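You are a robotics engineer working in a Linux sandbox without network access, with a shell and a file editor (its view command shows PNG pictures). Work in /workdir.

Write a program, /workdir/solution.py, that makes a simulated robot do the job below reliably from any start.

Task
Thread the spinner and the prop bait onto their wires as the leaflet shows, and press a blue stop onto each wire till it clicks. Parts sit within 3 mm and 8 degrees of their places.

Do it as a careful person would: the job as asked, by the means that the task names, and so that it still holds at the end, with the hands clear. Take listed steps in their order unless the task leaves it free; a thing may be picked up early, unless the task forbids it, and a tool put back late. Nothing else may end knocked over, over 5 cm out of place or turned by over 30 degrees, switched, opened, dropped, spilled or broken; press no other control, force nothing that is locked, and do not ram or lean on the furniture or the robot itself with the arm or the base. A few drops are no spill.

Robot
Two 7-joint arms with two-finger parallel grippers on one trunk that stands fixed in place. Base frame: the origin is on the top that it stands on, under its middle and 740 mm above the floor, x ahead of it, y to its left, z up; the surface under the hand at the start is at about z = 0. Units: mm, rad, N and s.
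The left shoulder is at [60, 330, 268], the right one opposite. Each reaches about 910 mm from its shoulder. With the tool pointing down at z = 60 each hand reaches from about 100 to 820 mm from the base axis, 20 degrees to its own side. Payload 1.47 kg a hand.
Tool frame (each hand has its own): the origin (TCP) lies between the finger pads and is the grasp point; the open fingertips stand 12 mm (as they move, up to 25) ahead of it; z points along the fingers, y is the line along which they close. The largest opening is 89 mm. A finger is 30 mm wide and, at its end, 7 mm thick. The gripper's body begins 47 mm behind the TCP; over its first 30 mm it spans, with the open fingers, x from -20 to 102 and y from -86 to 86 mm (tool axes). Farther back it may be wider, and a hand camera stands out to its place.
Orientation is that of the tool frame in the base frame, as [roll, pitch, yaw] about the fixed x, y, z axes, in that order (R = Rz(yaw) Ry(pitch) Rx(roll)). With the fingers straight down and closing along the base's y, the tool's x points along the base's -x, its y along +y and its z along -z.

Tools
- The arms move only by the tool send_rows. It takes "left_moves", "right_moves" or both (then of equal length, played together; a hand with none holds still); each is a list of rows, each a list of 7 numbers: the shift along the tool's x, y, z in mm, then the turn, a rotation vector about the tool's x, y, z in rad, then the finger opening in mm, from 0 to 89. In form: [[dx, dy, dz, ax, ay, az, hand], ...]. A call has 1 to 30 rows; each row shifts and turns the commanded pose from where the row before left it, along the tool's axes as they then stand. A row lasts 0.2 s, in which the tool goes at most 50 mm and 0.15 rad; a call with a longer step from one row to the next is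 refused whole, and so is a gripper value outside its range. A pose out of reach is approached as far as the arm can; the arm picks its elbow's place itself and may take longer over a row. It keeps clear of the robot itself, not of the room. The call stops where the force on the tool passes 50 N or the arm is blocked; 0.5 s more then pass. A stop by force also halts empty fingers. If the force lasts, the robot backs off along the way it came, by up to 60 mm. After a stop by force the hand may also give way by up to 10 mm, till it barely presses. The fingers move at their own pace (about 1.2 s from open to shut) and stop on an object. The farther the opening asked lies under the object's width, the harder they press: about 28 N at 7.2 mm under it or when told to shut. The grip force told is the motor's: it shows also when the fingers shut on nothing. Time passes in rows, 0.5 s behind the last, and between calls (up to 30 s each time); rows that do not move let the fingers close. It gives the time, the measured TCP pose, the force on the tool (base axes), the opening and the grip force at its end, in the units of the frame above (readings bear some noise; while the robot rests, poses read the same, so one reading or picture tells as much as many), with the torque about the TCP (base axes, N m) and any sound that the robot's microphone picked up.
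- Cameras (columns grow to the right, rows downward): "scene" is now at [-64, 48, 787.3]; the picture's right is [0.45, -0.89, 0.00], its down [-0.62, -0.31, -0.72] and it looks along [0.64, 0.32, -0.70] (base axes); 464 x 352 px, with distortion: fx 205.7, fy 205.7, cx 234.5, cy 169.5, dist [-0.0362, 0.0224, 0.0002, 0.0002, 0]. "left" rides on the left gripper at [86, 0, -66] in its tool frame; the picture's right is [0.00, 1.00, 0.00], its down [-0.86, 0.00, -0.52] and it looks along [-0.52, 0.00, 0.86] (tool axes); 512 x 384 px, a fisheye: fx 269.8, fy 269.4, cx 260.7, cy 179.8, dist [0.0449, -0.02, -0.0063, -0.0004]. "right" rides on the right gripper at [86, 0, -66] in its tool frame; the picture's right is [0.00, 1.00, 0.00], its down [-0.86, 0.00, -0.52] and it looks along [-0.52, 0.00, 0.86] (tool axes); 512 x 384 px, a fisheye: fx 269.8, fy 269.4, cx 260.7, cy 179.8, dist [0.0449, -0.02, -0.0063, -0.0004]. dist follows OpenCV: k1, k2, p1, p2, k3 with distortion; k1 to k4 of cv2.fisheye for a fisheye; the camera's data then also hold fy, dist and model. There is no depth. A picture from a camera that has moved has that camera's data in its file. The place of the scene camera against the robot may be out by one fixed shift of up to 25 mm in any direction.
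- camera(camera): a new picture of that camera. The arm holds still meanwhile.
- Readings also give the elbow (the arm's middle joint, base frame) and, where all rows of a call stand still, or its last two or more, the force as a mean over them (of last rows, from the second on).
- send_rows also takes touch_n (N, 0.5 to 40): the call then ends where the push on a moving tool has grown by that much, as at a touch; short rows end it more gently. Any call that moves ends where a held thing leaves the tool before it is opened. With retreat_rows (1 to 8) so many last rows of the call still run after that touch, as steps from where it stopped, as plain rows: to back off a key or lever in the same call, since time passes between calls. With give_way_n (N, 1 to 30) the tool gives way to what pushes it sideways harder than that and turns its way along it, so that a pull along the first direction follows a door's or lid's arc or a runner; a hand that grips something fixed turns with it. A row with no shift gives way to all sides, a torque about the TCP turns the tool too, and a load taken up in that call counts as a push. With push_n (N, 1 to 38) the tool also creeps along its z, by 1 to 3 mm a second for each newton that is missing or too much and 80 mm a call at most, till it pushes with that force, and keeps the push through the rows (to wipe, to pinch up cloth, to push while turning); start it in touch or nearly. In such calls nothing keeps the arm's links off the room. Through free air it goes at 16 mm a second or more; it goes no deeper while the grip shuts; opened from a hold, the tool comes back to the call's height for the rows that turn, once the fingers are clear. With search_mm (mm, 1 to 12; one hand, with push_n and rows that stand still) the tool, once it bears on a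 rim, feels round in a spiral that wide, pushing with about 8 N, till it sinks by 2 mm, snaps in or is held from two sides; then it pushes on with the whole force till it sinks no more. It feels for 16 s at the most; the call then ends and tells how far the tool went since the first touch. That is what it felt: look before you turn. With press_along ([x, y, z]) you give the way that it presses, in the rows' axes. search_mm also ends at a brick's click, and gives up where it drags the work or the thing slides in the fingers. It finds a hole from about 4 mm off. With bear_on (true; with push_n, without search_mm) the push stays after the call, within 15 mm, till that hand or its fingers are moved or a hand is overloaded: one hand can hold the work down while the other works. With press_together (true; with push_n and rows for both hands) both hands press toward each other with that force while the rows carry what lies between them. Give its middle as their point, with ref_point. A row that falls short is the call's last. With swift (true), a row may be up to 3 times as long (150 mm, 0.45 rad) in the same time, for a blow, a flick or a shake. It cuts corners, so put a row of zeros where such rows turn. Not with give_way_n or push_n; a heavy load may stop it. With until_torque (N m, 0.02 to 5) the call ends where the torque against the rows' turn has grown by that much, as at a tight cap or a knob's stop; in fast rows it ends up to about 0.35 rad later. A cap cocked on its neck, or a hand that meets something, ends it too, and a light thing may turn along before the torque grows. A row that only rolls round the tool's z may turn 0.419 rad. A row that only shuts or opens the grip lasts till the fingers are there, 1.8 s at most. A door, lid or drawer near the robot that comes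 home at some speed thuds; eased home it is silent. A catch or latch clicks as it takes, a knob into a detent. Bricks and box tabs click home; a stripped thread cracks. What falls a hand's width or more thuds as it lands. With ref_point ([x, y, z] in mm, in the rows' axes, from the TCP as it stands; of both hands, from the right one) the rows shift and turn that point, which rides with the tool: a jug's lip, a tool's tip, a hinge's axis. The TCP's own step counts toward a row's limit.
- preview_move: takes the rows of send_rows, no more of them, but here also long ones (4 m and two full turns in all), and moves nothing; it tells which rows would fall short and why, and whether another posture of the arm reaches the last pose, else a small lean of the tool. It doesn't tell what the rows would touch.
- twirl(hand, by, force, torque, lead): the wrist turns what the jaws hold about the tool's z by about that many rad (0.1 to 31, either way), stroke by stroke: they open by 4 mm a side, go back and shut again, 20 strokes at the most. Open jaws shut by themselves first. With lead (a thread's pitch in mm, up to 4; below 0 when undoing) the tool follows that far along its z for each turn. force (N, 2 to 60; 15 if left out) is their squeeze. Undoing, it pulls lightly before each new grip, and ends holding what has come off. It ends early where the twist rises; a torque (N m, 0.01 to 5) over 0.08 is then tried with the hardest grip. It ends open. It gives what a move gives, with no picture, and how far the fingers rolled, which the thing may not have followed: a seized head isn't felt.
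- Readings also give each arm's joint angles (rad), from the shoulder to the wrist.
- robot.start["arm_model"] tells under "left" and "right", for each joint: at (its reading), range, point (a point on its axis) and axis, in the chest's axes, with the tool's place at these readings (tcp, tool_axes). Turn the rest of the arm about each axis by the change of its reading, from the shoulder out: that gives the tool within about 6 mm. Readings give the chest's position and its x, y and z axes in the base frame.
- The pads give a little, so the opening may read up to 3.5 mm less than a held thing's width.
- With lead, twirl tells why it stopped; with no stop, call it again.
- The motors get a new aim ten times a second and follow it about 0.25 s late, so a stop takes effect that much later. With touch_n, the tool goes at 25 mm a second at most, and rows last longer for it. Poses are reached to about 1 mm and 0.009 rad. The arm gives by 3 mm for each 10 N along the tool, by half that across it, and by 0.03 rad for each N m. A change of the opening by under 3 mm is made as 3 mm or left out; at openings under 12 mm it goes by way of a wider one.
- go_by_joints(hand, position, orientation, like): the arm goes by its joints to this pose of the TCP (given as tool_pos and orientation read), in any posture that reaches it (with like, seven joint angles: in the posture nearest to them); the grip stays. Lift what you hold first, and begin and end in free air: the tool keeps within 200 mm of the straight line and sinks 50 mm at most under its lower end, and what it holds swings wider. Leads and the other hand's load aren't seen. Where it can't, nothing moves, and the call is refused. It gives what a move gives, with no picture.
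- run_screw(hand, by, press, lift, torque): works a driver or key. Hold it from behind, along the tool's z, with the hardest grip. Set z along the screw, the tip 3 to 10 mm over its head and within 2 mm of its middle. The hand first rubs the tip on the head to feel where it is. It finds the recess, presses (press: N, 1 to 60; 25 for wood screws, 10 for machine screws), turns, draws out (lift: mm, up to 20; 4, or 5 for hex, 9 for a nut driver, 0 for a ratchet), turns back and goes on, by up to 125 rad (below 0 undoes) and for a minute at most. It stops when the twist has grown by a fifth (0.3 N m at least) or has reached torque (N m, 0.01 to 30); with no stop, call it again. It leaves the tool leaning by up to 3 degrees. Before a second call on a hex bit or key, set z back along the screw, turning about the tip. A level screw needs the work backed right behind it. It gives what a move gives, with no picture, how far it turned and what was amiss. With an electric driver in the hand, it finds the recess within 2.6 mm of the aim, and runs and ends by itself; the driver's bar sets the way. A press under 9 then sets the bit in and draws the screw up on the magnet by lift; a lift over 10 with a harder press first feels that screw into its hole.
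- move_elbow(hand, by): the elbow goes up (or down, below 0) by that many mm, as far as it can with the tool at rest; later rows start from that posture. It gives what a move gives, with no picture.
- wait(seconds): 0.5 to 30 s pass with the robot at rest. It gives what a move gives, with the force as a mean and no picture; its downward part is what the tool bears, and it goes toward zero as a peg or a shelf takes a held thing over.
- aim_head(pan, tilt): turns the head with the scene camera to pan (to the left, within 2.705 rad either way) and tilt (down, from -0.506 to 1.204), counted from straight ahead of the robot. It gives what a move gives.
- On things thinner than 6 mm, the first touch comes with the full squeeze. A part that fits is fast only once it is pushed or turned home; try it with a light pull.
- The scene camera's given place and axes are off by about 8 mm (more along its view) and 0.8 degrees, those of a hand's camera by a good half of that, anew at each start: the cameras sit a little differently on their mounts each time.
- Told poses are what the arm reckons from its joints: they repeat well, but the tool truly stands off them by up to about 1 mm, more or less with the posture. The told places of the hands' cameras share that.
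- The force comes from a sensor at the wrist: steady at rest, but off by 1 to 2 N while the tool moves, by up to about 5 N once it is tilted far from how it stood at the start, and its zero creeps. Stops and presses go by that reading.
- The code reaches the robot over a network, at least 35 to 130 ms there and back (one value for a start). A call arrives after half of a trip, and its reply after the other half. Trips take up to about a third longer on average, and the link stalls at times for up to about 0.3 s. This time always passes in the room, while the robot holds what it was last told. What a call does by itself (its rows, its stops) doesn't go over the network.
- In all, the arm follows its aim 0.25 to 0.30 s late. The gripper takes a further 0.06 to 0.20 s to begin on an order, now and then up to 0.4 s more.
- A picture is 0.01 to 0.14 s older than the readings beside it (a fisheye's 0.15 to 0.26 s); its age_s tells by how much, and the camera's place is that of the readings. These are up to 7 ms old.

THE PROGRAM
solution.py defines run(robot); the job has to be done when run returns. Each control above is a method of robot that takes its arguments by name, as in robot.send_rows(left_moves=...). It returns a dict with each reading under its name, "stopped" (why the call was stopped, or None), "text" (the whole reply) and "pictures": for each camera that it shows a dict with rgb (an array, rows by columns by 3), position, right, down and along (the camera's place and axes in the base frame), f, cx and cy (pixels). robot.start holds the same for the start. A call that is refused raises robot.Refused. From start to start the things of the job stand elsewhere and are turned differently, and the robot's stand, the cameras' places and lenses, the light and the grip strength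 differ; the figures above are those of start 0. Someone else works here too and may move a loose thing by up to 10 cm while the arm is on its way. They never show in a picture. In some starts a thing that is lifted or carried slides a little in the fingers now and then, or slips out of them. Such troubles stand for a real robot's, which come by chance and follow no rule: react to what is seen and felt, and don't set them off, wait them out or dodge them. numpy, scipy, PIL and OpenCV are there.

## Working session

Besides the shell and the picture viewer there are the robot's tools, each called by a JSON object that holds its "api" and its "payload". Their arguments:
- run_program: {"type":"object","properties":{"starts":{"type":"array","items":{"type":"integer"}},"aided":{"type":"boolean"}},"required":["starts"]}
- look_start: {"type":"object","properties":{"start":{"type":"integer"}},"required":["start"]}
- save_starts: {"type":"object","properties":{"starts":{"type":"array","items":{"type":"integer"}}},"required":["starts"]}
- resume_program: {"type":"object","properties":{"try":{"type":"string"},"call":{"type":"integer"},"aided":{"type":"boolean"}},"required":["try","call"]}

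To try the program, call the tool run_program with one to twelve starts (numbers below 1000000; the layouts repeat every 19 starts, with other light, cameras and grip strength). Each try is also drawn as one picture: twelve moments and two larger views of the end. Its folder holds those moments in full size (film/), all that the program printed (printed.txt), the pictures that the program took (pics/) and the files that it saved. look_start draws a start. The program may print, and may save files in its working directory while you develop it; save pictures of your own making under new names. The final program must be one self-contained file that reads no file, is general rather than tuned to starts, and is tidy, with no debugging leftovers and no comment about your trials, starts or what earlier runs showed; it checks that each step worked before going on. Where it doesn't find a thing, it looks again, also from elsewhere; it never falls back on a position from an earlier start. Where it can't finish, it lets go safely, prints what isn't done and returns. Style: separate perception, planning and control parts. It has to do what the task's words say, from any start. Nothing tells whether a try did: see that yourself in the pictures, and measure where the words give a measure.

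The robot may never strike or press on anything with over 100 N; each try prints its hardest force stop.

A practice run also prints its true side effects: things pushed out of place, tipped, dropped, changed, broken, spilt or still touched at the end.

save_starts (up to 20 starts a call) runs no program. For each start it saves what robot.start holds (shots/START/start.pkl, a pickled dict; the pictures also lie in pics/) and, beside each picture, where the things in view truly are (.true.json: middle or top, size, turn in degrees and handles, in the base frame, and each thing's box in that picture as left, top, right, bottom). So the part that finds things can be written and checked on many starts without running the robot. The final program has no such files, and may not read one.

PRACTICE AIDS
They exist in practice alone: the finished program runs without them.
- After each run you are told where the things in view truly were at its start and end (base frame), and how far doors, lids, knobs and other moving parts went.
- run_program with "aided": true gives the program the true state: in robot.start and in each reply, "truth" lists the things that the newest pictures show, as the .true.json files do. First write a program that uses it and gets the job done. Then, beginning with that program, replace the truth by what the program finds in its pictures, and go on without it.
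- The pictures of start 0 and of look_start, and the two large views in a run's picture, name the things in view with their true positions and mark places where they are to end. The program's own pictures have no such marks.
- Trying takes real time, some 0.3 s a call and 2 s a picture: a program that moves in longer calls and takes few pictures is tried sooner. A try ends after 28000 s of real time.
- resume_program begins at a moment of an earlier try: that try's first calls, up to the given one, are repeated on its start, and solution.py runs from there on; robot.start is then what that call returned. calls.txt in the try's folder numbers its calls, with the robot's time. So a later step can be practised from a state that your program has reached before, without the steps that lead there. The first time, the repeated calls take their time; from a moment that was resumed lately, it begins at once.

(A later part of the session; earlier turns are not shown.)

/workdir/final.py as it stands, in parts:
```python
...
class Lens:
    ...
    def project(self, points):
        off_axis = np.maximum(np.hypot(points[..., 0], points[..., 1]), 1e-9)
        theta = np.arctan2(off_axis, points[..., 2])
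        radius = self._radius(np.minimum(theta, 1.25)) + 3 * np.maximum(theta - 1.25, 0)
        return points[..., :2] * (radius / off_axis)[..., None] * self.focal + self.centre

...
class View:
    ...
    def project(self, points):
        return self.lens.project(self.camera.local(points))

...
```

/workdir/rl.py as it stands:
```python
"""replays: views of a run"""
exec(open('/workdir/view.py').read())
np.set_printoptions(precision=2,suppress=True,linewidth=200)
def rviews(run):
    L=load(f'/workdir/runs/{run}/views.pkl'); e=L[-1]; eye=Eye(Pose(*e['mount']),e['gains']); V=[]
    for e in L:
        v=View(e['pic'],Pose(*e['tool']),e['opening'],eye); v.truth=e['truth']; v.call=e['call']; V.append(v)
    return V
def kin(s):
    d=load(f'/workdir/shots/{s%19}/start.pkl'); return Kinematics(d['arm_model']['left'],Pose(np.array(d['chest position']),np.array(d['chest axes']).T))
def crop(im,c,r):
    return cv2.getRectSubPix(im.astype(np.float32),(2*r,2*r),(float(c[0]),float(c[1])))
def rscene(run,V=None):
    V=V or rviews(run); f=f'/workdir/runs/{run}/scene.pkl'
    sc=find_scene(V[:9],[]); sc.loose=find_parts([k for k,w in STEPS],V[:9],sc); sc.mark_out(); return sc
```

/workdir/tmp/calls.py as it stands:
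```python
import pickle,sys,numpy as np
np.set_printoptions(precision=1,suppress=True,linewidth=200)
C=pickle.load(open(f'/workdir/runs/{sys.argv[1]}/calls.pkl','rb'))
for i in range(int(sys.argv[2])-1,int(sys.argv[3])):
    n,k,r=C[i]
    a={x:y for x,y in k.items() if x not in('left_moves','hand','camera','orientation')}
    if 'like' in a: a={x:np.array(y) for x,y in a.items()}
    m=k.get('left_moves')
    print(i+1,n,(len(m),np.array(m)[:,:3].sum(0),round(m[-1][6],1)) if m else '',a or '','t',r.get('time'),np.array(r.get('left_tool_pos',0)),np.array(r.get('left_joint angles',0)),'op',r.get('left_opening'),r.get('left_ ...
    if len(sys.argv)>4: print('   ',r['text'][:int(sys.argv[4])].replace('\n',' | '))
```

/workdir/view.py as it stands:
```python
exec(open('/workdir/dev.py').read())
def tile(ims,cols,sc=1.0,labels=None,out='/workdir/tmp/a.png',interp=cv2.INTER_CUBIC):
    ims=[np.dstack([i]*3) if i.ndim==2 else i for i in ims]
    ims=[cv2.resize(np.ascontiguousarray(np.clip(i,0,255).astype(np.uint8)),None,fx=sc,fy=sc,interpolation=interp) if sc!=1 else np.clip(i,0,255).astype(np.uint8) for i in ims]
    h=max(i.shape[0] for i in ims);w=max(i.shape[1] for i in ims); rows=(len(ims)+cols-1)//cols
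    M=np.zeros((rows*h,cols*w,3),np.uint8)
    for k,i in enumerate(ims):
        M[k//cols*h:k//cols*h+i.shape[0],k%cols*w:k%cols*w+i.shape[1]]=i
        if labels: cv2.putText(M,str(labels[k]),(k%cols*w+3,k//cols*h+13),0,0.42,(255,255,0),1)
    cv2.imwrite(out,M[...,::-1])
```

{"api": "run_program", "payload": {"starts": [20,21,23,25,26,28,30,31,33,36], "aided": true}}

```text
start 20: the program ran to its end; ended at 1412 s after 916 calls; force stops 0; side effects: none; picture: runs/042_start20/film.png
truly, at the start (base frame, mm): wire holder middle [610.0, 348.0, 88.0], turned 36.0 degrees; lure skirt middle [557.0, 478.0, 21.0], turned 67.0 degrees; bullet weight middle [750.0, 330.0, 14.0], turned 76.0 degrees; red bead middle [510.0, 450.0, 7.0], turned 108.0 degrees; spinner blade middle [710.0, 681.0, 6.0], turned 43.0 degrees; white bead middle [598.0, 183.0, 7.0], turned 42.0 degrees; lure propeller middle [409.0, 206.0, 26.0], turned -139.0 degrees; white bead middle [712.0, 516.0, 19.0], turned 35.0 degrees; striped lure body middle [562.0, 421.0, 24.0], turned -44.0 degrees; red bead middle [540.0, 394.0, 7.0], turned 168.0 degrees; lure head middle [572.0, 621.0, 13.0], turned -140.0 degrees; lure propeller middle [450.0, 159.0, 26.0], turned -139.0 degrees; wire stop middle [510.0, 275.0, 7.0], turned 36.0 degrees; wire stop middle [629.0, 229.0, 7.0], turned 74.0 degrees; blue t-shirt middle [241.0, 24.0, 30.0], its own corners (two of the hem, then the upper outer ends) [[345.0, 79.0, 3.0], [204.0, 67.0, 2.0], [205.0, 47.0, 14.0], [321.0, -2.0, 1.0]], the middle of its top edge [176.0, -1.0, 5.0], 19% lying open; lure parts board middle [431.0, 181.0, 14.0], turned -139.0 degrees
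truly, at the end (base frame, mm): wire holder middle [610.0, 348.0, 88.0], turned 36.0 degrees; lure skirt middle [570.0, 318.0, 61.0], turned 86.0 degrees; bullet weight middle [570.0, 319.0, 95.0], turned 98.0 degrees; red bead middle [650.0, 378.0, 121.0], turned 104.0 degrees; spinner blade middle [580.0, 326.0, 121.0], turned 35.0 degrees; white bead middle [650.0, 378.0, 59.0], turned 41.0 degrees; lure propeller middle [650.0, 378.0, 159.0], turned -143.0 degrees; white bead middle [570.0, 318.0, 144.0], turned 7.0 degrees; striped lure body middle [650.0, 378.0, 90.0], turned -33.0 degrees; red bead middle [570.0, 319.0, 116.0], turned 177.0 degrees; lure head middle [650.0, 378.0, 140.0], turned -144.0 degrees; lure propeller middle [650.0, 378.0, 46.0], turned -143.0 degrees; wire stop middle [650.0, 378.0, 176.0], turned 57.0 degrees; wire stop middle [570.0, 319.0, 162.0], turned 78.0 degrees; lure parts board middle [706.0, 517.0, 21.0], turned -132.0 degrees; leaflet middle [777.0, 163.0, 133.0], turned -135.0 degrees
knock 9 prop bait 0 -18 False
knock 9 spinner 3 32 True
knock 10 prop bait 0 30 False
knock 10 spinner 3 -19 True
Both lures are threaded, and both stops clicked.

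start 21: the program ran to its end; ended at 1396 s after 897 calls; force stops 0; side effects: none; picture: runs/042_start21/film.png
truly, at the start (base frame, mm): wire holder middle [611.0, 316.0, 88.0], turned -109.0 degrees; lure skirt middle [741.0, 652.0, 21.0], turned 29.0 degrees; bullet weight middle [426.0, 367.0, 14.0], turned 96.0 degrees; red bead middle [422.0, 141.0, 19.0], turned 120.0 degrees; spinner blade middle [850.0, 518.0, 6.0], turned -54.0 degrees; white bead middle [470.0, 223.0, 19.0], turned 30.0 degrees; lure propeller middle [381.0, 252.0, 26.0], turned -142.0 degrees; white bead middle [521.0, 417.0, 7.0], turned -89.0 degrees; striped lure body middle [325.0, 293.0, 36.0], turned -105.0 degrees; red bead middle [704.0, 617.0, 19.0], turned 32.0 degrees; lure head middle [439.0, 474.0, 13.0], turned 61.0 degrees; lure propeller middle [419.0, 202.0, 26.0], turned -142.0 degrees; wire stop middle [738.0, 293.0, 7.0], turned 97.0 degrees; wire stop middle [348.0, 334.0, 19.0], turned -21.0 degrees; blue t-shirt middle [241.0, 24.0, 30.0], its own corners (two of the hem, then the upper outer ends) [[345.0, 79.0, 3.0], [204.0, 67.0, 2.0], [205.0, 47.0, 14.0], [321.0, -2.0, 1.0]], the middle of its top edge [176.0, -1.0, 5.0], 19% lying open; lure parts board middle [401.0, 226.0, 14.0], turned -142.0 degrees
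truly, at the end (base frame, mm): wire holder middle [611.0, 316.0, 88.0], turned -109.0 degrees; lure skirt middle [628.0, 363.0, 61.0], turned 17.0 degrees; bullet weight middle [627.0, 363.0, 95.0], turned 106.0 degrees; red bead middle [595.0, 269.0, 121.0], turned 132.0 degrees; spinner blade middle [627.0, 350.0, 121.0], turned -95.0 degrees; white bead middle [627.0, 363.0, 144.0], turned 41.0 degrees; lure propeller middle [595.0, 269.0, 159.0], turned -106.0 degrees; white bead middle [594.0, 269.0, 59.0], turned -96.0 degrees; striped lure body middle [594.0, 269.0, 90.0], turned -95.0 degrees; red bead middle [628.0, 364.0, 116.0], turned 36.0 degrees; lure head middle [595.0, 269.0, 140.0], turned 72.0 degrees; lure propeller middle [595.0, 269.0, 46.0], turned -112.0 degrees; wire stop middle [627.0, 363.0, 162.0], turned 141.0 degrees; wire stop middle [595.0, 269.0, 176.0], turned -24.0 degrees; leaflet middle [777.0, 163.0, 133.0], turned -135.0 degrees; lure parts board middle [401.0, 226.0, 14.0], turned -142.0 degrees
knock 4 prop bait 0 38 False
knock 11 spinner 3 18 True
knock 11 prop bait 5 19 True
Both lures are threaded, and both stops clicked.

start 23: the program ran to its end; ended at 1285 s after 830 calls; force stops 0; side effects: none; picture: runs/042_start23/film.png
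truly, at the start (base frame, mm): wire holder middle [646.0, 370.0, 88.0], turned -123.0 degrees; lure skirt middle [772.0, 363.0, 21.0], turned 39.0 degrees; bullet weight middle [525.0, 466.0, 14.0], turned -40.0 degrees; red bead middle [333.0, 296.0, 7.0], turned -92.0 degrees; spinner blade middle [578.0, 519.0, 6.0], turned -62.0 degrees; white bead middle [297.0, 277.0, 7.0], turned -158.0 degrees; lure propeller middle [441.0, 256.0, 26.0], turned -136.0 degrees; striped lure body middle [638.0, 219.0, 24.0], turned 52.0 degrees; red bead middle [495.0, 375.0, 7.0], turned 8.0 degrees; lure head middle [902.0, 505.0, 13.0], turned 86.0 degrees; lure propeller middle [485.0, 211.0, 26.0], turned -136.0 degrees; wire stop middle [569.0, 619.0, 7.0], turned -91.0 degrees; wire stop middle [436.0, 180.0, 19.0], turned 131.0 degrees; blue t-shirt middle [276.0, 59.0, 30.0], its own corners (two of the hem, then the upper outer ends) [[381.0, 114.0, 3.0], [239.0, 103.0, 2.0], [240.0, 83.0, 14.0], [357.0, 34.0, 1.0]], the middle of its top edge [212.0, 35.0, 5.0], 19% lying open; lure parts board middle [464.0, 232.0, 14.0], turned -136.0 degrees; lure parts board middle [769.0, 548.0, 21.0], turned -117.0 degrees
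truly, at the end (base frame, mm): wire holder middle [646.0, 369.0, 88.0], turned -123.0 degrees; lure skirt middle [674.0, 411.0, 61.0], turned 74.0 degrees; bullet weight middle [674.0, 411.0, 95.0], turned -38.0 degrees; red bead middle [619.0, 328.0, 121.0], turned -83.0 degrees; spinner blade middle [673.0, 398.0, 121.0], turned -95.0 degrees; white bead middle [674.0, 411.0, 144.0], turned -111.0 degrees; lure propeller middle [619.0, 328.0, 159.0], turned -120.0 degrees; white bead middle [619.0, 327.0, 59.0], turned 58.0 degrees; striped lure body middle [619.0, 327.0, 90.0], turned 78.0 degrees; red bead middle [674.0, 411.0, 116.0], turned 41.0 degrees; lure head middle [619.0, 327.0, 140.0], turned 52.0 degrees; lure propeller middle [619.0, 328.0, 46.0], turned -123.0 degrees; wire stop middle [674.0, 411.0, 162.0], turned -125.0 degrees; wire stop middle [619.0, 328.0, 176.0], turned 141.0 degrees; leaflet middle [812.0, 199.0, 133.0], turned -135.0 degrees; lure parts board middle [464.0, 232.0, 14.0], turned -136.0 degrees
knock 5 prop bait 0 24 False
knock 11 prop bait 5 23 True
knock 11 spinner 3 30 True
Both lures are threaded, and both stops clicked.

start 25: the program ran to its end; ended at 1736 s after 1104 calls; force stops 0; side effects: none; picture: runs/042_start25/film.png
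truly, at the start (base frame, mm): wire holder middle [607.0, 323.0, 88.0], turned -13.0 degrees; lure skirt middle [811.0, 375.0, 21.0], turned 62.0 degrees; bullet weight middle [653.0, 563.0, 26.0], turned -174.0 degrees; red bead middle [431.0, 317.0, 7.0], turned -160.0 degrees; spinner blade middle [520.0, 527.0, 6.0], turned 130.0 degrees; white bead middle [296.0, 228.0, 7.0], turned 52.0 degrees; lure propeller middle [417.0, 233.0, 26.0], turned -133.0 degrees; white bead middle [830.0, 502.0, 7.0], turned -95.0 degrees; striped lure body middle [527.0, 258.0, 11.0], turned -43.0 degrees; red bead middle [735.0, 531.0, 19.0], turned 63.0 degrees; lure head middle [599.0, 614.0, 13.0], turned -43.0 degrees; lure propeller middle [463.0, 189.0, 26.0], turned -133.0 degrees; wire stop middle [536.0, 241.0, 7.0], turned -21.0 degrees; wire stop middle [463.0, 460.0, 7.0], turned -117.0 degrees; blue t-shirt middle [241.0, 24.0, 30.0], its own corners (two of the hem, then the upper outer ends) [[345.0, 79.0, 3.0], [204.0, 67.0, 2.0], [205.0, 47.0, 14.0], [321.0, -2.0, 1.0]], the middle of its top edge [176.0, -1.0, 5.0], 19% lying open; lure parts board middle [441.0, 210.0, 14.0], turned -133.0 degrees
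truly, at the end (base frame, mm): wire holder middle [607.0, 323.0, 88.0], turned -13.0 degrees; lure skirt middle [559.0, 335.0, 61.0], turned 39.0 degrees; bullet weight middle [558.0, 335.0, 95.0], turned 159.0 degrees; red bead middle [656.0, 312.0, 121.0], turned 166.0 degrees; spinner blade middle [571.0, 331.0, 121.0], turned -16.0 degrees; white bead middle [656.0, 312.0, 59.0], turned 60.0 degrees; lure propeller middle [656.0, 311.0, 159.0], turned 165.0 degrees; white bead middle [558.0, 334.0, 144.0], turned 2.0 degrees; striped lure body middle [656.0, 312.0, 90.0], turned 23.0 degrees; red bead middle [559.0, 335.0, 116.0], turned 29.0 degrees; lure head middle [656.0, 312.0, 140.0], turned -16.0 degrees; lure propeller middle [656.0, 312.0, 46.0], turned 167.0 degrees; wire stop middle [558.0, 334.0, 162.0], turned 11.0 degrees; wire stop middle [656.0, 312.0, 176.0], turned -100.0 degrees; leaflet middle [777.0, 163.0, 133.0], turned -135.0 degrees; lure parts board middle [714.0, 502.0, 21.0], turned -135.0 degrees
knock 8 spinner 3 39 True
knock 8 prop bait 0 -26 False
knock 10 prop bait 5 -24 True
knock 10 spinner 3 -30 True
Both lures are threaded, and both stops clicked.

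start 26: the program ran to its end; ended at 1530 s after 954 calls; force stops 0; side effects: none; picture: runs/042_start26/film.png
truly, at the start (base frame, mm): wire holder middle [644.0, 282.0, 88.0], turned -143.0 degrees; lure skirt middle [886.0, 525.0, 14.0], turned 127.0 degrees; bullet weight middle [673.0, 518.0, 26.0], turned 86.0 degrees; red bead middle [567.0, 358.0, 7.0], turned -68.0 degrees; spinner blade middle [620.0, 646.0, 6.0], turned 152.0 degrees; white bead middle [594.0, 437.0, 7.0], turned 144.0 degrees; lure propeller middle [382.0, 267.0, 26.0], turned -144.0 degrees; white bead middle [748.0, 650.0, 7.0], turned -2.0 degrees; striped lure body middle [505.0, 308.0, 24.0], turned -173.0 degrees; red bead middle [430.0, 458.0, 7.0], turned 166.0 degrees; lure head middle [749.0, 439.0, 25.0], turned -167.0 degrees; lure propeller middle [419.0, 216.0, 26.0], turned -144.0 degrees; wire stop middle [792.0, 491.0, 19.0], turned 33.0 degrees; wire stop middle [450.0, 363.0, 7.0], turned -172.0 degrees; blue t-shirt middle [241.0, 24.0, 30.0], its own corners (two of the hem, then the upper outer ends) [[345.0, 79.0, 3.0], [204.0, 67.0, 2.0], [205.0, 47.0, 14.0], [321.0, -2.0, 1.0]], the middle of its top edge [176.0, -1.0, 5.0], 19% lying open; lure parts board middle [402.0, 240.0, 14.0], turned -144.0 degrees
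truly, at the end (base frame, mm): wire holder middle [644.0, 282.0, 88.0], turned -143.0 degrees; lure skirt middle [684.0, 312.0, 61.0], turned 113.0 degrees; bullet weight middle [684.0, 311.0, 95.0], turned 75.0 degrees; red bead middle [684.0, 311.0, 116.0], turned -30.0 degrees; spinner blade middle [673.0, 303.0, 121.0], turned -142.0 degrees; white bead middle [604.0, 252.0, 59.0], turned 141.0 degrees; lure propeller middle [604.0, 252.0, 159.0], turned -148.0 degrees; white bead middle [684.0, 312.0, 144.0], turned 7.0 degrees; striped lure body middle [604.0, 252.0, 90.0], turned -166.0 degrees; red bead middle [604.0, 252.0, 121.0], turned 148.0 degrees; lure head middle [603.0, 252.0, 140.0], turned -142.0 degrees; lure propeller middle [603.0, 252.0, 46.0], turned -145.0 degrees; wire stop middle [684.0, 312.0, 162.0], turned 40.0 degrees; wire stop middle [603.0, 252.0, 176.0], turned -150.0 degrees; leaflet middle [777.0, 163.0, 133.0], turned -135.0 degrees; lure parts board middle [402.0, 240.0, 14.0], turned -144.0 degrees
knock 7 prop bait 0 25 False
knock 7 spinner 3 -16 True
knock 12 prop bait 0 40 False
knock 12 prop bait 5 -12 True
Both lures are threaded, and both stops clicked.

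start 28: the program ran to its end; ended at 1641 s after 1045 calls; force stops 0; side effects: none; picture: runs/042_start28/film.png
truly, at the start (base frame, mm): wire holder middle [586.0, 325.0, 88.0], turned -13.0 degrees; lure skirt middle [770.0, 371.0, 21.0], turned 152.0 degrees; bullet weight middle [739.0, 461.0, 26.0], turned 86.0 degrees; red bead middle [351.0, 197.0, 7.0], turned -152.0 degrees; spinner blade middle [411.0, 379.0, 6.0], turned -168.0 degrees; white bead middle [503.0, 245.0, 19.0], turned -152.0 degrees; lure propeller middle [415.0, 250.0, 26.0], turned -135.0 degrees; white bead middle [809.0, 474.0, 19.0], turned 78.0 degrees; striped lure body middle [409.0, 143.0, 24.0], turned -167.0 degrees; red bead middle [769.0, 576.0, 7.0], turned 123.0 degrees; lure head middle [690.0, 682.0, 13.0], turned -109.0 degrees; lure propeller middle [460.0, 205.0, 26.0], turned -135.0 degrees; wire stop middle [618.0, 660.0, 7.0], turned -24.0 degrees; wire stop middle [284.0, 312.0, 7.0], turned 113.0 degrees; blue t-shirt middle [241.0, 24.0, 30.0], its own corners (two of the hem, then the upper outer ends) [[345.0, 79.0, 3.0], [204.0, 67.0, 2.0], [205.0, 47.0, 14.0], [321.0, -2.0, 1.0]], the middle of its top edge [176.0, -1.0, 5.0], 19% lying open; lure parts board middle [438.0, 226.0, 14.0], turned -135.0 degrees
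truly, at the end (base frame, mm): wire holder middle [586.0, 325.0, 88.0], turned -13.0 degrees; lure skirt middle [537.0, 336.0, 61.0], turned 156.0 degrees; bullet weight middle [537.0, 336.0, 95.0], turned 89.0 degrees; red bead middle [635.0, 314.0, 121.0], turned -78.0 degrees; spinner blade middle [550.0, 333.0, 121.0], turned -13.0 degrees; white bead middle [635.0, 314.0, 59.0], turned -165.0 degrees; lure propeller middle [635.0, 314.0, 159.0], turned 166.0 degrees; white bead middle [537.0, 336.0, 144.0], turned 81.0 degrees; striped lure body middle [635.0, 314.0, 90.0], turned -150.0 degrees; red bead middle [537.0, 336.0, 116.0], turned 101.0 degrees; lure head middle [635.0, 314.0, 140.0], turned 162.0 degrees; lure propeller middle [634.0, 314.0, 46.0], turned 168.0 degrees; wire stop middle [537.0, 336.0, 162.0], turned -43.0 degrees; wire stop middle [634.0, 314.0, 176.0], turned 130.0 degrees; leaflet middle [785.0, 187.0, 133.0], turned -136.0 degrees; lure parts board middle [698.0, 504.0, 21.0], turned -128.0 degrees
knock 9 prop bait 0 33 False
knock 9 spinner 3 32 True
knock 11 spinner 3 29 True
knock 11 prop bait 5 -20 True
Both lures are threaded, and both stops clicked.

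start 30: the program ran to its end; ended at 1199 s after 771 calls; force stops 0; side effects: none; picture: runs/042_start30/film.png
truly, at the start (base frame, mm): wire holder middle [569.0, 331.0, 88.0], turned 122.0 degrees; lure skirt middle [547.0, 525.0, 21.0], turned 112.0 degrees; bullet weight middle [695.0, 437.0, 26.0], turned -31.0 degrees; red bead middle [589.0, 443.0, 7.0], turned -161.0 degrees; spinner blade middle [670.0, 517.0, 18.0], turned -14.0 degrees; white bead middle [568.0, 150.0, 7.0], turned -31.0 degrees; lure propeller middle [399.0, 287.0, 26.0], turned -131.0 degrees; white bead middle [408.0, 453.0, 7.0], turned -89.0 degrees; striped lure body middle [622.0, 195.0, 24.0], turned 98.0 degrees; red bead middle [845.0, 405.0, 7.0], turned 84.0 degrees; lure head middle [480.0, 445.0, 13.0], turned -64.0 degrees; lure propeller middle [447.0, 246.0, 26.0], turned -131.0 degrees; wire stop middle [582.0, 614.0, 7.0], turned -117.0 degrees; wire stop middle [432.0, 125.0, 7.0], turned 62.0 degrees; lure parts board middle [424.0, 265.0, 14.0], turned -131.0 degrees; blue t-shirt middle [241.0, 24.0, 30.0], its own corners (two of the hem, then the upper outer ends) [[345.0, 79.0, 3.0], [204.0, 67.0, 2.0], [205.0, 47.0, 14.0], [321.0, -2.0, 1.0]], the middle of its top edge [176.0, -1.0, 5.0], 19% lying open
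truly, at the end (base frame, mm): wire holder middle [569.0, 331.0, 88.0], turned 122.0 degrees; lure skirt middle [596.0, 288.0, 61.0], turned 113.0 degrees; bullet weight middle [595.0, 288.0, 95.0], turned -42.0 degrees; red bead middle [596.0, 288.0, 116.0], turned -155.0 degrees; spinner blade middle [589.0, 300.0, 120.0], turned 121.0 degrees; white bead middle [543.0, 373.0, 59.0], turned -18.0 degrees; lure propeller middle [543.0, 373.0, 159.0], turned 122.0 degrees; white bead middle [596.0, 288.0, 144.0], turned -105.0 degrees; striped lure body middle [543.0, 373.0, 90.0], turned 114.0 degrees; red bead middle [544.0, 373.0, 121.0], turned 71.0 degrees; lure head middle [544.0, 373.0, 140.0], turned -60.0 degrees; lure propeller middle [544.0, 374.0, 46.0], turned 122.0 degrees; wire stop middle [596.0, 288.0, 162.0], turned -101.0 degrees; wire stop middle [543.0, 373.0, 176.0], turned 97.0 degrees; lure parts board middle [424.0, 265.0, 14.0], turned -131.0 degrees; lure parts board middle [707.0, 507.0, 21.0], turned -132.0 degrees
knock 3 prop bait 0 15 True
knock 12 spinner 3 33 False
knock 12 prop bait 0 -13 False
Both lures are threaded, and both stops clicked.

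start 31: the program ran to its end; ended at 1132 s after 721 calls; force stops 1, the hardest at 50 N; side effects: wire white11 on the floor; picture: runs/042_start31/film.png
truly, at the start (base frame, mm): wire holder middle [619.0, 322.0, 88.0], turned -135.0 degrees; lure skirt middle [559.0, 503.0, 21.0], turned 50.0 degrees; bullet weight middle [759.0, 583.0, 14.0], turned -58.0 degrees; red bead middle [528.0, 428.0, 7.0], turned 173.0 degrees; spinner blade middle [547.0, 354.0, 6.0], turned 54.0 degrees; white bead middle [395.0, 169.0, 19.0], turned -61.0 degrees; lure propeller middle [395.0, 272.0, 26.0], turned -146.0 degrees; white bead middle [867.0, 425.0, 7.0], turned 25.0 degrees; striped lure body middle [340.0, 319.0, 36.0], turned 59.0 degrees; red bead middle [494.0, 543.0, 7.0], turned -154.0 degrees; lure head middle [640.0, 217.0, 13.0], turned 175.0 degrees; lure propeller middle [429.0, 220.0, 26.0], turned -146.0 degrees; wire stop middle [751.0, 383.0, 19.0], turned -174.0 degrees; wire stop middle [327.0, 220.0, 6.0], turned -178.0 degrees; lure parts board middle [413.0, 245.0, 14.0], turned -146.0 degrees; blue t-shirt middle [241.0, 24.0, 30.0], its own corners (two of the hem, then the upper outer ends) [[345.0, 79.0, 3.0], [204.0, 67.0, 2.0], [205.0, 47.0, 14.0], [321.0, -2.0, 1.0]], the middle of its top edge [176.0, -1.0, 5.0], 19% lying open
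truly, at the end (base frame, mm): wire holder middle [631.0, 320.0, 88.0], turned 88.0 degrees; lure skirt middle [629.0, 270.0, 61.0], turned -171.0 degrees; bullet weight middle [759.0, 583.0, 14.0], turned -58.0 degrees; red bead middle [528.0, 428.0, 7.0], turned 173.0 degrees; spinner blade middle [547.0, 354.0, 6.0], turned 54.0 degrees; white bead middle [637.0, 369.0, 156.0], turned 164.0 degrees; lure propeller middle [395.0, 272.0, 26.0], turned -146.0 degrees; striped lure body middle [340.0, 319.0, 36.0], turned 59.0 degrees; red bead middle [494.0, 543.0, 7.0], turned -154.0 degrees; lure head middle [640.0, 215.0, 13.0], turned 170.0 degrees; lure propeller middle [633.0, 370.0, 46.0], turned 79.0 degrees; wire stop middle [751.0, 383.0, 19.0], turned -174.0 degrees; wire stop middle [327.0, 220.0, 6.0], turned -178.0 degrees; leaflet middle [777.0, 163.0, 133.0], turned -135.0 degrees; lure parts board middle [716.0, 490.0, 21.0], turned -132.0 degrees; lure parts board middle [413.0, 245.0, 14.0], turned -146.0 degrees
Not done: white bead on the prop bait, bullet weight on the spinner, striped body on the prop bait, red bead on the spinner, red bead on the prop bait, spinner blade on the spinner, head on the prop bait, white bead on the spinner, propeller on the prop bait, stop on the spinner, stop on the prop bait. Stopped because the part could not be brought onto its wire.

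start 33: the program ran to its end; ended at 1512 s after 1020 calls; force stops 0; side effects: none; picture: runs/042_start33/film.png
truly, at the start (base frame, mm): wire holder middle [627.0, 329.0, 88.0], turned -126.0 degrees; lure skirt middle [553.0, 493.0, 21.0], turned -139.0 degrees; bullet weight middle [659.0, 544.0, 26.0], turned -75.0 degrees; red bead middle [598.0, 482.0, 7.0], turned -124.0 degrees; spinner blade middle [558.0, 402.0, 6.0], turned -72.0 degrees; white bead middle [450.0, 48.0, 7.0], turned 30.0 degrees; lure propeller middle [415.0, 234.0, 26.0], turned -141.0 degrees; white bead middle [631.0, 208.0, 7.0], turned -38.0 degrees; striped lure body middle [308.0, 303.0, 24.0], turned 141.0 degrees; red bead middle [492.0, 297.0, 7.0], turned 129.0 degrees; lure head middle [798.0, 370.0, 13.0], turned 33.0 degrees; lure propeller middle [455.0, 185.0, 26.0], turned -141.0 degrees; wire stop middle [767.0, 501.0, 19.0], turned -114.0 degrees; wire stop middle [498.0, 370.0, 7.0], turned 53.0 degrees; lure parts board middle [436.0, 208.0, 14.0], turned -141.0 degrees; blue t-shirt middle [241.0, 24.0, 30.0], its own corners (two of the hem, then the upper outer ends) [[345.0, 79.0, 3.0], [204.0, 67.0, 2.0], [205.0, 47.0, 14.0], [321.0, -2.0, 1.0]], the middle of its top edge [176.0, -1.0, 5.0], 19% lying open
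truly, at the end (base frame, mm): wire holder middle [627.0, 329.0, 88.0], turned -126.0 degrees; lure skirt middle [657.0, 370.0, 61.0], turned -177.0 degrees; bullet weight middle [657.0, 370.0, 95.0], turned -103.0 degrees; red bead middle [657.0, 370.0, 116.0], turned -171.0 degrees; spinner blade middle [649.0, 359.0, 120.0], turned -128.0 degrees; white bead middle [657.0, 370.0, 144.0], turned 92.0 degrees; lure propeller middle [598.0, 289.0, 159.0], turned 56.0 degrees; white bead middle [597.0, 290.0, 59.0], turned -36.0 degrees; striped lure body middle [597.0, 290.0, 90.0], turned 144.0 degrees; red bead middle [598.0, 290.0, 121.0], turned 139.0 degrees; lure head middle [597.0, 289.0, 140.0], turned 54.0 degrees; lure propeller middle [597.0, 290.0, 46.0], turned -125.0 degrees; wire stop middle [598.0, 289.0, 176.0], turned -138.0 degrees; wire stop middle [657.0, 370.0, 162.0], turned 49.0 degrees; leaflet middle [777.0, 163.0, 133.0], turned -135.0 degrees; lure parts board middle [436.0, 208.0, 14.0], turned -141.0 degrees
knock 9 spinner 3 14 True
knock 9 prop bait 0 -21 False
knock 10 prop bait 5 -34 True
knock 10 prop bait 0 13 False
Both lures are threaded, and both stops clicked.

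start 36: the program ran to its end; ended at 1339 s after 869 calls; force stops 0; side effects: none; picture: runs/042_start36/film.png
truly, at the start (base frame, mm): wire holder middle [612.0, 357.0, 88.0], turned 44.0 degrees; lure skirt middle [819.0, 549.0, 21.0], turned 35.0 degrees; bullet weight middle [633.0, 562.0, 26.0], turned 174.0 degrees; red bead middle [431.0, 362.0, 7.0], turned 87.0 degrees; spinner blade middle [552.0, 475.0, 6.0], turned 101.0 degrees; white bead middle [500.0, 514.0, 7.0], turned -180.0 degrees; lure propeller middle [414.0, 235.0, 26.0], turned -141.0 degrees; white bead middle [638.0, 239.0, 7.0], turned 83.0 degrees; striped lure body middle [378.0, 386.0, 24.0], turned 94.0 degrees; red bead middle [736.0, 346.0, 7.0], turned 36.0 degrees; lure head middle [470.0, 462.0, 13.0], turned -38.0 degrees; lure propeller middle [454.0, 186.0, 26.0], turned -141.0 degrees; wire stop middle [646.0, 298.0, 7.0], turned -139.0 degrees; wire stop middle [493.0, 46.0, 7.0], turned -75.0 degrees; blue t-shirt middle [241.0, 24.0, 30.0], its own corners (two of the hem, then the upper outer ends) [[345.0, 79.0, 3.0], [204.0, 67.0, 2.0], [205.0, 47.0, 14.0], [321.0, -2.0, 1.0]], the middle of its top edge [176.0, -1.0, 5.0], 19% lying open; lure parts board middle [435.0, 209.0, 14.0], turned -141.0 degrees
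truly, at the end (base frame, mm): wire holder middle [612.0, 357.0, 88.0], turned 44.0 degrees; lure skirt middle [576.0, 322.0, 61.0], turned 48.0 degrees; bullet weight middle [576.0, 322.0, 95.0], turned 156.0 degrees; red bead middle [648.0, 392.0, 121.0], turned 97.0 degrees; spinner blade middle [585.0, 332.0, 120.0], turned 48.0 degrees; white bead middle [576.0, 322.0, 144.0], turned -177.0 degrees; lure propeller middle [649.0, 391.0, 159.0], turned -139.0 degrees; white bead middle [648.0, 391.0, 59.0], turned 30.0 degrees; striped lure body middle [648.0, 391.0, 90.0], turned 105.0 degrees; red bead middle [576.0, 322.0, 116.0], turned 34.0 degrees; lure head middle [648.0, 391.0, 140.0], turned -139.0 degrees; lure propeller middle [649.0, 391.0, 46.0], turned -135.0 degrees; wire stop middle [576.0, 322.0, 162.0], turned -171.0 degrees; wire stop middle [648.0, 391.0, 176.0], turned -31.0 degrees; lure parts board middle [721.0, 502.0, 21.0], turned -130.0 degrees; leaflet middle [764.0, 172.0, 133.0], turned -135.0 degrees
knock 6 prop bait 0 13 False
knock 12 prop bait 5 -39 True
knock 12 prop bait 0 -21 False
Both lures are threaded, and both stops clicked.
```

```bash
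cd /workdir; sed -n '/===== white bead/,$p' runs/042_start31/dbg.txt | grep -v "support\|feel\|drift\|settled" | cut -c1-220 | head -120
```

```text
[101] ===== white bead prop bait 179.0
[101] grasp [393.9 168.7  19. ] az -41 lean 46 Lt 46 pad [-11.3   0.   21.2] z 7  op 28.2 [ 1.4 -0.7 -0.4  2.6  2.3 -0.6 -2.3]
[107] view 26
[109] view 27
[109] again white bead [394.4 168.2  20. ] [0. 0. 1.] 1.09 2
[113] closed 14.4 [-0.3  0.   0.2]
[114] load [0.4 0.  0.1]
[115] load [ 0.4 -0.2  0. ]
[116] view 28
[116] in hand -0.0 score 68 next 47
[116] thread plan -41 135 59.882352941176464 [-0.2 -0.2 -0.1  2.3  1.   0.8 -1.7]
[116] low way [array([388.2, 173.4,  77.1]), array([456.9, 255.3,  69.8]), array([492.1, 297.3,  66. ]), array([492.1, 297.3, 222. ])]
[118] view 29
[120] view 30
[120] in hand 0.2 score 131 next 77
[120] holder [0.5 0.8 0. ] -0.1
[125] enter True [  2.   -2.1 -13.8] [ 0.4 -1.   2.4]
[129]   stopped at 145.0 [ 0.2 -0.2  1.2]
[130]   stopped at 145.0 [ 0.7 -0.3  1. ]
[130] seated 93.0 [ 0.7 -0.3  1. ]
[134] view 31
[136] view 32
[136] holder [-0.6 -0.3  0. ] -0.2
[136] on wire white bead -135
[136] shows 80 1.0 -0.11
[142] view 33
[151] view 34
[151] holder [-0.4 -0.7  0. ] 0.3
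[151] on wire white bead -135
[151] shows 142 0.99 0.0
[156] view 35
[160] view 36
[165] view 37
[165] look for white bead [(array([582.6, 285.4, 152.8]), array([ 0.1, -0.1,  1. ]))]
[165] no grasp [582.6 285.4 152.8] [ 0.1 -0.1  1. ]
[169] view 38
[173] view 39
[178] view 40
[188] view 41
[193] view 42
[197] view 43
[197] round [646.7 338.1  21. ] 0.54
[197] round [569. 262.  21.] 0.35
[197] again white bead [582.5 286.1 154.7] [ 0.1 -0.1  1. ] 0.82 5
[197] grasp [582.5 286.1 154.7] az -51 lean 38 Lt 46 pad [-10.8   0.   20.8] z 7  op 28.2 [-0.2 -0.2  0.   2.3  0.8  0.9 -1.6]
[205] view 44
[207] view 45
[207] round [646.7 338.1  21. ] 0.62
[207] round [570.8 265.5  21. ] 0.29
[207] again white bead [582.4 286.5 154.5] [ 0.1 -0.1  1. ] 0.73 7
[211] closed 13.4 [-0.2  0.2  0. ]
[212] short 4.4 0.01
[212] load [  1.3   1.7 -11.6]
[213] MISSED 12.8
[216] no grasp [582.4 286.5 154.5] [ 0.1 -0.1  1. ]
[221] view 46
[226] view 47
[231] view 48
[241] view 49
[245] view 50
[250] view 51
[250] round [645.8 337.2  21. ] 0.58
[250] round [619.3 361.9  21. ] 0.39
[250] again white bead [582.3 282.6 154.7] [ 0.1 -0.1  1. ] 0.83 5
[250] grasp [582.3 282.6 154.7] az -81 lean 38 Lt 46 pad [-11.3   0.   21.3] z 7  op 28.2 [-0.4  0.2  0.2  1.8  0.6  1.4 -1.9]
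[258] view 52
[260] view 53
[260] round [645.8 337.2  21. ] 0.61
[260] round [619.3 361.9  21. ] 0.39
[260] again white bead [582.5 283.  154.4] [ 0.1 -0.1  1. ] 0.78 7
[264] closed 14.7 [ 0.5 -0.7  0.1]
[265] short 3.6 0.01
[265] load [  1.6   1.1 -11.4]
[266] short 3.6 0.01
[266] MISSED 14.7
[267] short 4.1 0.01
[268] short 4.1 0.01
[269] no grasp [582.5 283.  154.4] [ 0.1 -0.1  1. ]
[275] view 54
[279] view 55
[284] view 56
[294] view 57
[298] view 58
[304] view 59
[304] round [645.8 335.4  21. ] 0.57
[304] round [571.6 312.3  21. ] 0.37
[304] again white bead [582.  279.4 155. ] [ 0.1 -0.1  1. ] 0.84 5
[304] grasp [582.  279.4 155. ] az -22 lean 40 Lt 46 pad [-12.1   0.   22.1] z 7  op 28.2 [-1.  -0.7  0.9  2.5  1.3  0.8 -1.3]
[311] view 60
[313] view 61
[313] round [646.7 336.3  21. ] 0.62
[313] round [574.3 313.2  21. ] 0.42
[313] again white bead [576.3 273.4  12.3] [ 0. -0.  1.] 0.0 7
[313] again white bead [581.9 279.5 155. ] [ 0.1 -0.1  1. ] 0.7 7
[313] again white bead [581.9 279.5 154.9] [ 0.1 -0.1  1. ] 0.7 7
[313] look for white bead [(array([887.5, 694.5,  12.5]), array([ 1. , -0.1, -0. ]))]
[313] no grasp [866.2 424.4   7.4] [ 0.5 -0.9 -0. ]
[318] view 62
[323] view 63
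[328] view 64
[332] view 65
[332] again white bead [866.4 424.2   7.3] [ 0.5 -0.9  0. ] 1.07 4
[332] grasp [866.4 424.2   7.4] az 0 lean 36 Lt 106 pad [-10.9   0.   20.9] z 7 SHIFT op 31.12379378132162 [-0.7  0.8  0.9  1.4 -0.7  0.7  0.2]
[338] view 66
[340] view 67
[340] again white bead [866.4 424.4   7.4] [ 0.5 -0.9  0. ] 1.06 6
[344] closed 17.3 [-0.2  0.2 -0.4]
[345] load [-0.3  0.   0.1]
[346] load [-0.3 -0.3 -0.2]
[347] view 68
[347] in hand 0.4 score 51 next 29
[347] low way down [array([862. , 423.3, 170.4]), array([456.6, 458.7, 170.4]), array([456.6, 458.7,  50.4])]
[350] set down [458.5 461.5   7.7] [1. 0. 0.]
[352] no grasp [458.5 461.5   7.7] [1. 0. 0.]
[361] view 69
[365] view 70
[369] view 71
[379] view 72
[383] view 73
[389] view 74
```

View /workdir/runs/042_start31/film.png

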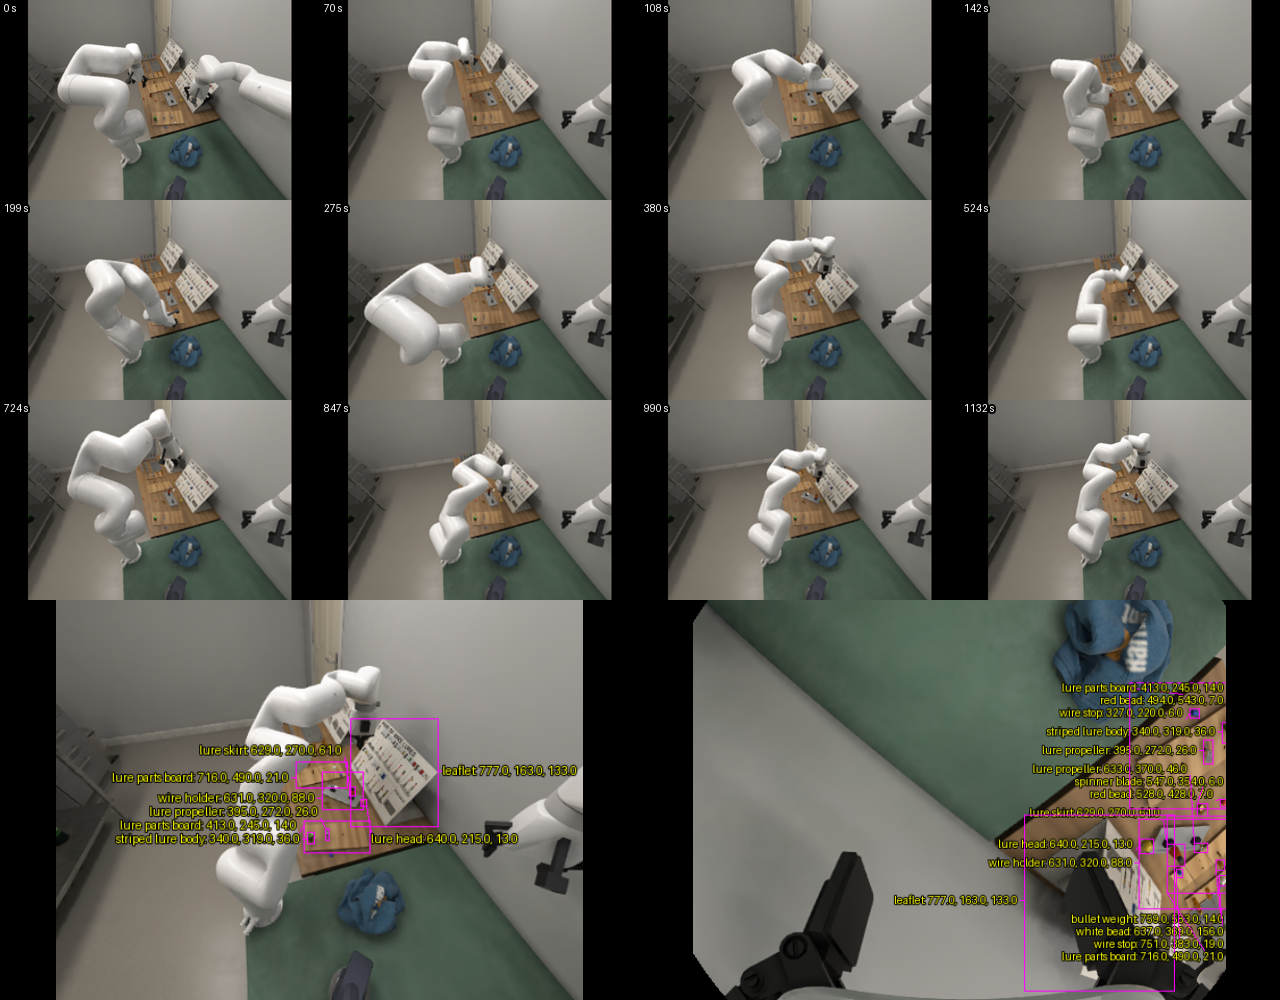

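```bash
cd /workdir && python tmp/calls.py 042_start31 120 133; sed -n '/^\[389\]/,$p' runs/042_start31/dbg.txt | grep -v "support\|feel\|drift\|settled\|view \|round" | cut -c1-200 | head -90; python - <<'E'
exec(open('/workdir/rl.py').read())
V=rviews('042_start31')
for i in (28,29,30,31,32,38,44,45,52,53,61):
    v=V[i]; print(i,v.call,v.tool.p,[(t['name'][:6],t['centre'],t.get('yaw'),t.get('tilt')) for t in v.truth if t['name'] in('white bead','wire holder')])
print(V[31].truth[0].keys())
ims=[]
for i in (38,39,40,42,44,45):
    v=V[i]; ims.append(cv2.resize(crop(v.picture['rgb'],v.project(np.array([583,286,155.])),40),None,fx=5,fy=5,interpolation=cv2.INTER_CUBIC))
tile(ims,3)
E
```

```text
120 camera   t None 0 0 op None None  
121 send_rows (6, array([ 112.2,   -0. , -108.4]), 0.0)  t 208.4 [490.6 297.9 222.6] [-0.2 -0.4  0.1  2.6  1.2  0.6 -1.7] op 14.4 27.6  
122 send_rows (5, array([ 48.4, -51. ,  50.1]), 0.0)  t 210.1 [577.8 291.2 222.8] [-0.2 -0.1  0.2  2.4  1.2  0.6 -1.7] op 14.4 27.1  
123 send_rows (3, array([-5. ,  0. ,  4.9]), 0.0)  t 211.4 [576.9 290.8 215.4] [-0.2 -0.1  0.2  2.4  1.2  0.6 -1.8] op 14.4 27.8  
124 send_rows (3, array([ 0.5, -0.6,  1.1]), 0.0)  t 212.6 [578.5 290.6 215.2] [-0.2 -0.1  0.2  2.4  1.2  0.6 -1.8] op 14.4 28.0  
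125 send_rows (24, array([-16.6,  -0. ,  16.1]), 0.0) {'touch_n': 6, 'give_way_n': 1} t 218.1 [579.9 288.7 192.1] [-0.2 -0.   0.2  2.4  1.3  0.5 -1.9] op 14.4 27.8  
126 send_rows (2, array([0., 0., 0.]), 0.0)  t 219.2 [579.9 288.7 191.9] [-0.2 -0.   0.2  2.4  1.3  0.5 -1.9] op 14.4 28.0  
127 send_rows (5, array([0. , 2.4, 0. ]), 0.0)  t 220.8 [579.5 288.6 191.7] [-0.2 -0.   0.2  2.4  1.3  0.5 -1.9] op 14.4 28.0  
128 send_rows (3, array([-0. , -2.4, -0. ]), 0.0)  t 222.1 [579.8 288.6 191.7] [-0.2 -0.   0.2  2.4  1.3  0.5 -1.9] op 14.4 28.3  
129 send_rows (25, array([-71. ,  -0.1,  68.8]), 0.0) {'touch_n': 6, 'give_way_n': 1} t 223.9 [580.1 288.1 174.9] [-0.2  0.   0.2  2.4  1.4  0.5 -2. ] op 13.1 28.6 stopped in row 7 (left hand): the force on the tool changed  
130 send_rows (30, array([-21.7,   0.1,  20.3]), 0.0) {'touch_n': 6, 'give_way_n': 1} t 225.4 [580.1 288.1 174.9] [-0.2  0.   0.2  2.4  1.4  0.5 -2. ] op 12.8 28.3 stopped in row 5 (left hand): the force on the tool changed  
131 send_rows (1, array([0., 0., 0.]), 28.2)  t 226.6 [580.1 288.1 174.8] [-0.2  0.   0.2  2.4  1.4  0.5 -2. ] op 28.2 0.0  
132 send_rows (4, array([ 34.5,  -0.1, -32.1]), 28.2)  t 228.1 [579.5 288.6 221.9] [-0.2 -0.1  0.2  2.3  1.2  0.6 -1.8] op 28.2 0.1  
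133 send_rows (5, array([-50.1, -49.2, -52.9]), 28.2)  t 229.8 [557.4 373.1 221.4] [-0.3 -0.1  0.   2.4  1.1  0.7 -1.8] op 28.2 0.1  
[389] again white bead [458.2 461.5   8.2] [ 1. -0. -0.] 1.02 6
[389] grasp [458.2 461.5   7.4] az -1 lean -33 Lt 58 pad [10.9  0.  20.8] z 7  op 28.2 [-0.3  0.1  0.1  1.8 -0.2  1.8 -0.3]
[397] again white bead [458.2 461.4   8.4] [ 0.2 -0.9 -0.2] 0.97 8
[397] grasp [458.2 461.4   7.5] az 104 lean -31 Lt 46 pad [10.8  0.  20.7] z 7  op 28.2 [-0.4 -0.1 -0.1  2.1  0.5  1.3  1.2]
[406] again white bead [458.3 461.3   8.4] [ 1.  -0.  -0.1] 1.03 10
[406] grasp [458.3 461.3   7.4] az -1 lean -35 Lt 58 pad [10.9  0.  20.9] z 7  op 28.2 [-0.3  0.1  0.   1.8 -0.2  1.8 -0.3]
[414] again white bead [458.3 461.4   8.5] [ 1.  -0.  -0.1] 1.03 12
[418] closed 14.7 [-0.4  0.3 -0.3]
[419] load [ 0.   0.1 -0.1]
[420] load [ 0.2  0.1 -0.4]
[421] in hand 0.4 score 91 next 50
[421] thread plan -30 -165 63.823529411764696 [-0.3 -0.4  0.   2.5  1.2  0.6 -1.6]
[421] low way [array([461.8, 462. ,  66.8]), array([472.6, 440.4,  65.7]), array([497.2, 391.3,  63.2]), array([497.2, 391.3, 221.3])]
[425] in hand -0.0 score 231 next 129
[425] holder [-1.5 -4.4  0. ] 1.4
[429] enter True [  0.1  -0.4 -12.8] [0.4 0.5 0.2]
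[433]   stopped at 161.0 [0.5 0.8 0.1]
[434]   stopped at 161.1 [0.3 0.9 0.7]
[434] seated 109.1 [0.3 0.9 0.7]
[440] holder [ 0.2 -0.4  0. ] -0.1
[440] on wire white bead -134
[440] shows 86 1.0 -0.19
[451] holder [-0.1 -0.3  0. ] -0.3
[451] on wire white bead -134
[451] shows 143 1.0 -0.04
[468] look for white bead [(array([571. , 259.7,  21. ]), array([0., 0., 1.]))]
[468] no grasp [571.  259.7  21. ] [0. 0. 1.]
[509] again white bead [577.3 268.7  13.5] [-0.  0.  1.] 0.0 6
[509] again white bead [571.2 260.9  14.1] [0.7 0.7 0.3] 0.0 6
[509] again white bead [573.4 264.3  12.2] [0.8 0.1 0.6] 0.0 6
[509] look for white bead [(array([592.9, 270.9,  21. ]), array([ 0., -0.,  1.]))]
[509] no grasp [592.9 270.9  21. ] [ 0. -0.  1.]
[546] again white bead [577.9 274.3   3.2] [0.7 0.7 0.1] 0.0 5
[546] look for white bead [(array([592.8, 283.8,  21. ]), array([0., 0., 1.]))]
[546] no grasp [592.8 283.8  21. ] [0. 0. 1.]
[586] again white bead [591.4 284.6  16. ] [ 0.7 -0.7  0.1] 0.55 5
[586] again white bead [591.9 285.5  16.7] [ 0. -0.  1.] 0.73 5
[586] grasp [591.9 285.5  21. ] az 37 lean 66 Lt 66 pad [-11.    0.   20.9] z 7 SHIFT op 28.881581640879993 [ 0.4 -0.2  0.2  2.4 -1.4  1.   2.1]
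[595] again white bead [591.8 285.7  16.7] [ 0. -0.  1.] 0.74 7
[595] again white bead [590.9 283.5  16.5] [-0.2  1.  -0.1] 0.36 8
[595] look for white bead [(array([650.8, 342.6, 104.9]), array([-0.2,  0.5,  0.8]))]
[595] no grasp [650.8 342.6 104.9] [-0.2  0.5  0.8]
[600] short 6.0 0.01
[604] heard thud
[604] swing off 21.210510167601885 0.31805794415299266 [ 0.7  0.1 -0.6  1.9 -0.4  0.8 -0.6] [ 0.9 -0.  -0.8  2.  -0.5  0.7 -0.3]
[633] again white bead [651.3 346.1 105.4] [-0.3 -0.5  0.8] 0.06 6
[633] look for white bead [(array([666.8, 400.4,  13.4]), array([ 0.1, -1. ,  0. ]))]
[633] no grasp [666.8 400.4  13.4] [ 0.1 -1.   0. ]
[669] again white bead [666.9 398.4  11.8] [ 0.1 -1.  -0.3] 0.65 6
[669] again white bead [666.4 399.7  11.7] [ 1.  -0.2  0.1] 0.67 6
[669] look for white bead []
[685] look for white bead [(array([675.4, 329.3,  21. ]), array([-0., -0.,  1.]))]
[685] no grasp [675.4 329.3  21. ] [-0. -0.  1.]
[700] STOPPED stopped in row 8 (left hand): the force on the tool passed its limit at 50 N (the readings are from after the stop); the commanded pose is now the measured one
[720] again white bead [675.3 333.5  13.2] [ 0.2 -0.8 -0.5] 0.0 6
[720] look for white bead [(array([667.5, 400.5,  15.2]), array([ 1. ,  0.2, -0. ]))]
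[721] real time 1271
28 116 [388.4 173.2  77.1] [('wire h', [619.0, 322.0, 88.0], -135.0, 0), ('white ', [394.0, 169.0, 54.0], -60.0, 0), ('white ', [867.0, 425.0, 7.0], 25.0, 93)]
29 118 [456.4 255.8  69.9] [('wire h', [619.0, 322.0, 88.0], -135.0, 0), ('white ', [462.0, 252.0, 47.0], -60.0, 0), ('white ', [867.0, 425.0, 7.0], 25.0, 93)]
30 120 [491.5 297.8  65.8] [('wire h', [619.0, 322.0, 88.0], -135.0, 0), ('white ', [497.0, 294.0, 43.0], -60.0, 0), ('white ', [867.0, 425.0, 7.0], 25.0, 93)]
31 134 [557.4 373.1 221.4] [('wire h', [619.0, 322.0, 88.0], -135.0, 0), ('white ', [583.0, 287.0, 153.0], -40.0, 10), ('white ', [867.0, 425.0, 7.0], 25.0, 93)]
32 136 [491.8 297.3 221.6] [('wire h', [619.0, 322.0, 88.0], -135.0, 0), ('white ', [583.0, 287.0, 153.0], -40.0, 10), ('white ', [867.0, 425.0, 7.0], 25.0, 93)]
38 169 [504.8 292.  237.1] [('wire h', [619.0, 322.0, 88.0], -135.0, 0), ('white ', [583.0, 287.0, 153.0], -40.0, 10), ('white ', [867.0, 425.0, 7.0], 25.0, 93)]
44 205 [544.8 332.5 233.5] [('wire h', [619.0, 322.0, 88.0], -135.0, 0), ('white ', [583.0, 287.0, 153.0], -40.0, 10), ('white ', [867.0, 425.0, 7.0], 25.0, 93)]
45 207 [579.6 289.1 218.7] [('wire h', [619.0, 322.0, 88.0], -135.0, 0), ('white ', [583.0, 287.0, 153.0], -40.0, 10), ('white ', [867.0, 425.0, 7.0], 25.0, 93)]
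52 258 [574.5 341.3 234.1] [('wire h', [618.0, 319.0, 88.0], -134.0, 0), ('white ', [582.0, 284.0, 153.0], -50.0, 11), ('white ', [867.0, 425.0, 7.0], 25.0, 93)]
53 260 [582.4 286.4 219.2] [('wire h', [618.0, 319.0, 88.0], -134.0, 0), ('white ', [582.0, 284.0, 153.0], -50.0, 11), ('white ', [867.0, 425.0, 7.0], 25.0, 93)]
61 313 [576.6 279.6 220. ] [('wire h', [617.0, 316.0, 88.0], -133.0, 0), ('white ', [582.0, 280.0, 153.0], -51.0, 11), ('white ', [867.0, 425.0, 7.0], 25.0, 93)]
dict_keys(['name', 'centre', 'size', 'yaw', 'tilt', 'foot_top_z'])
```

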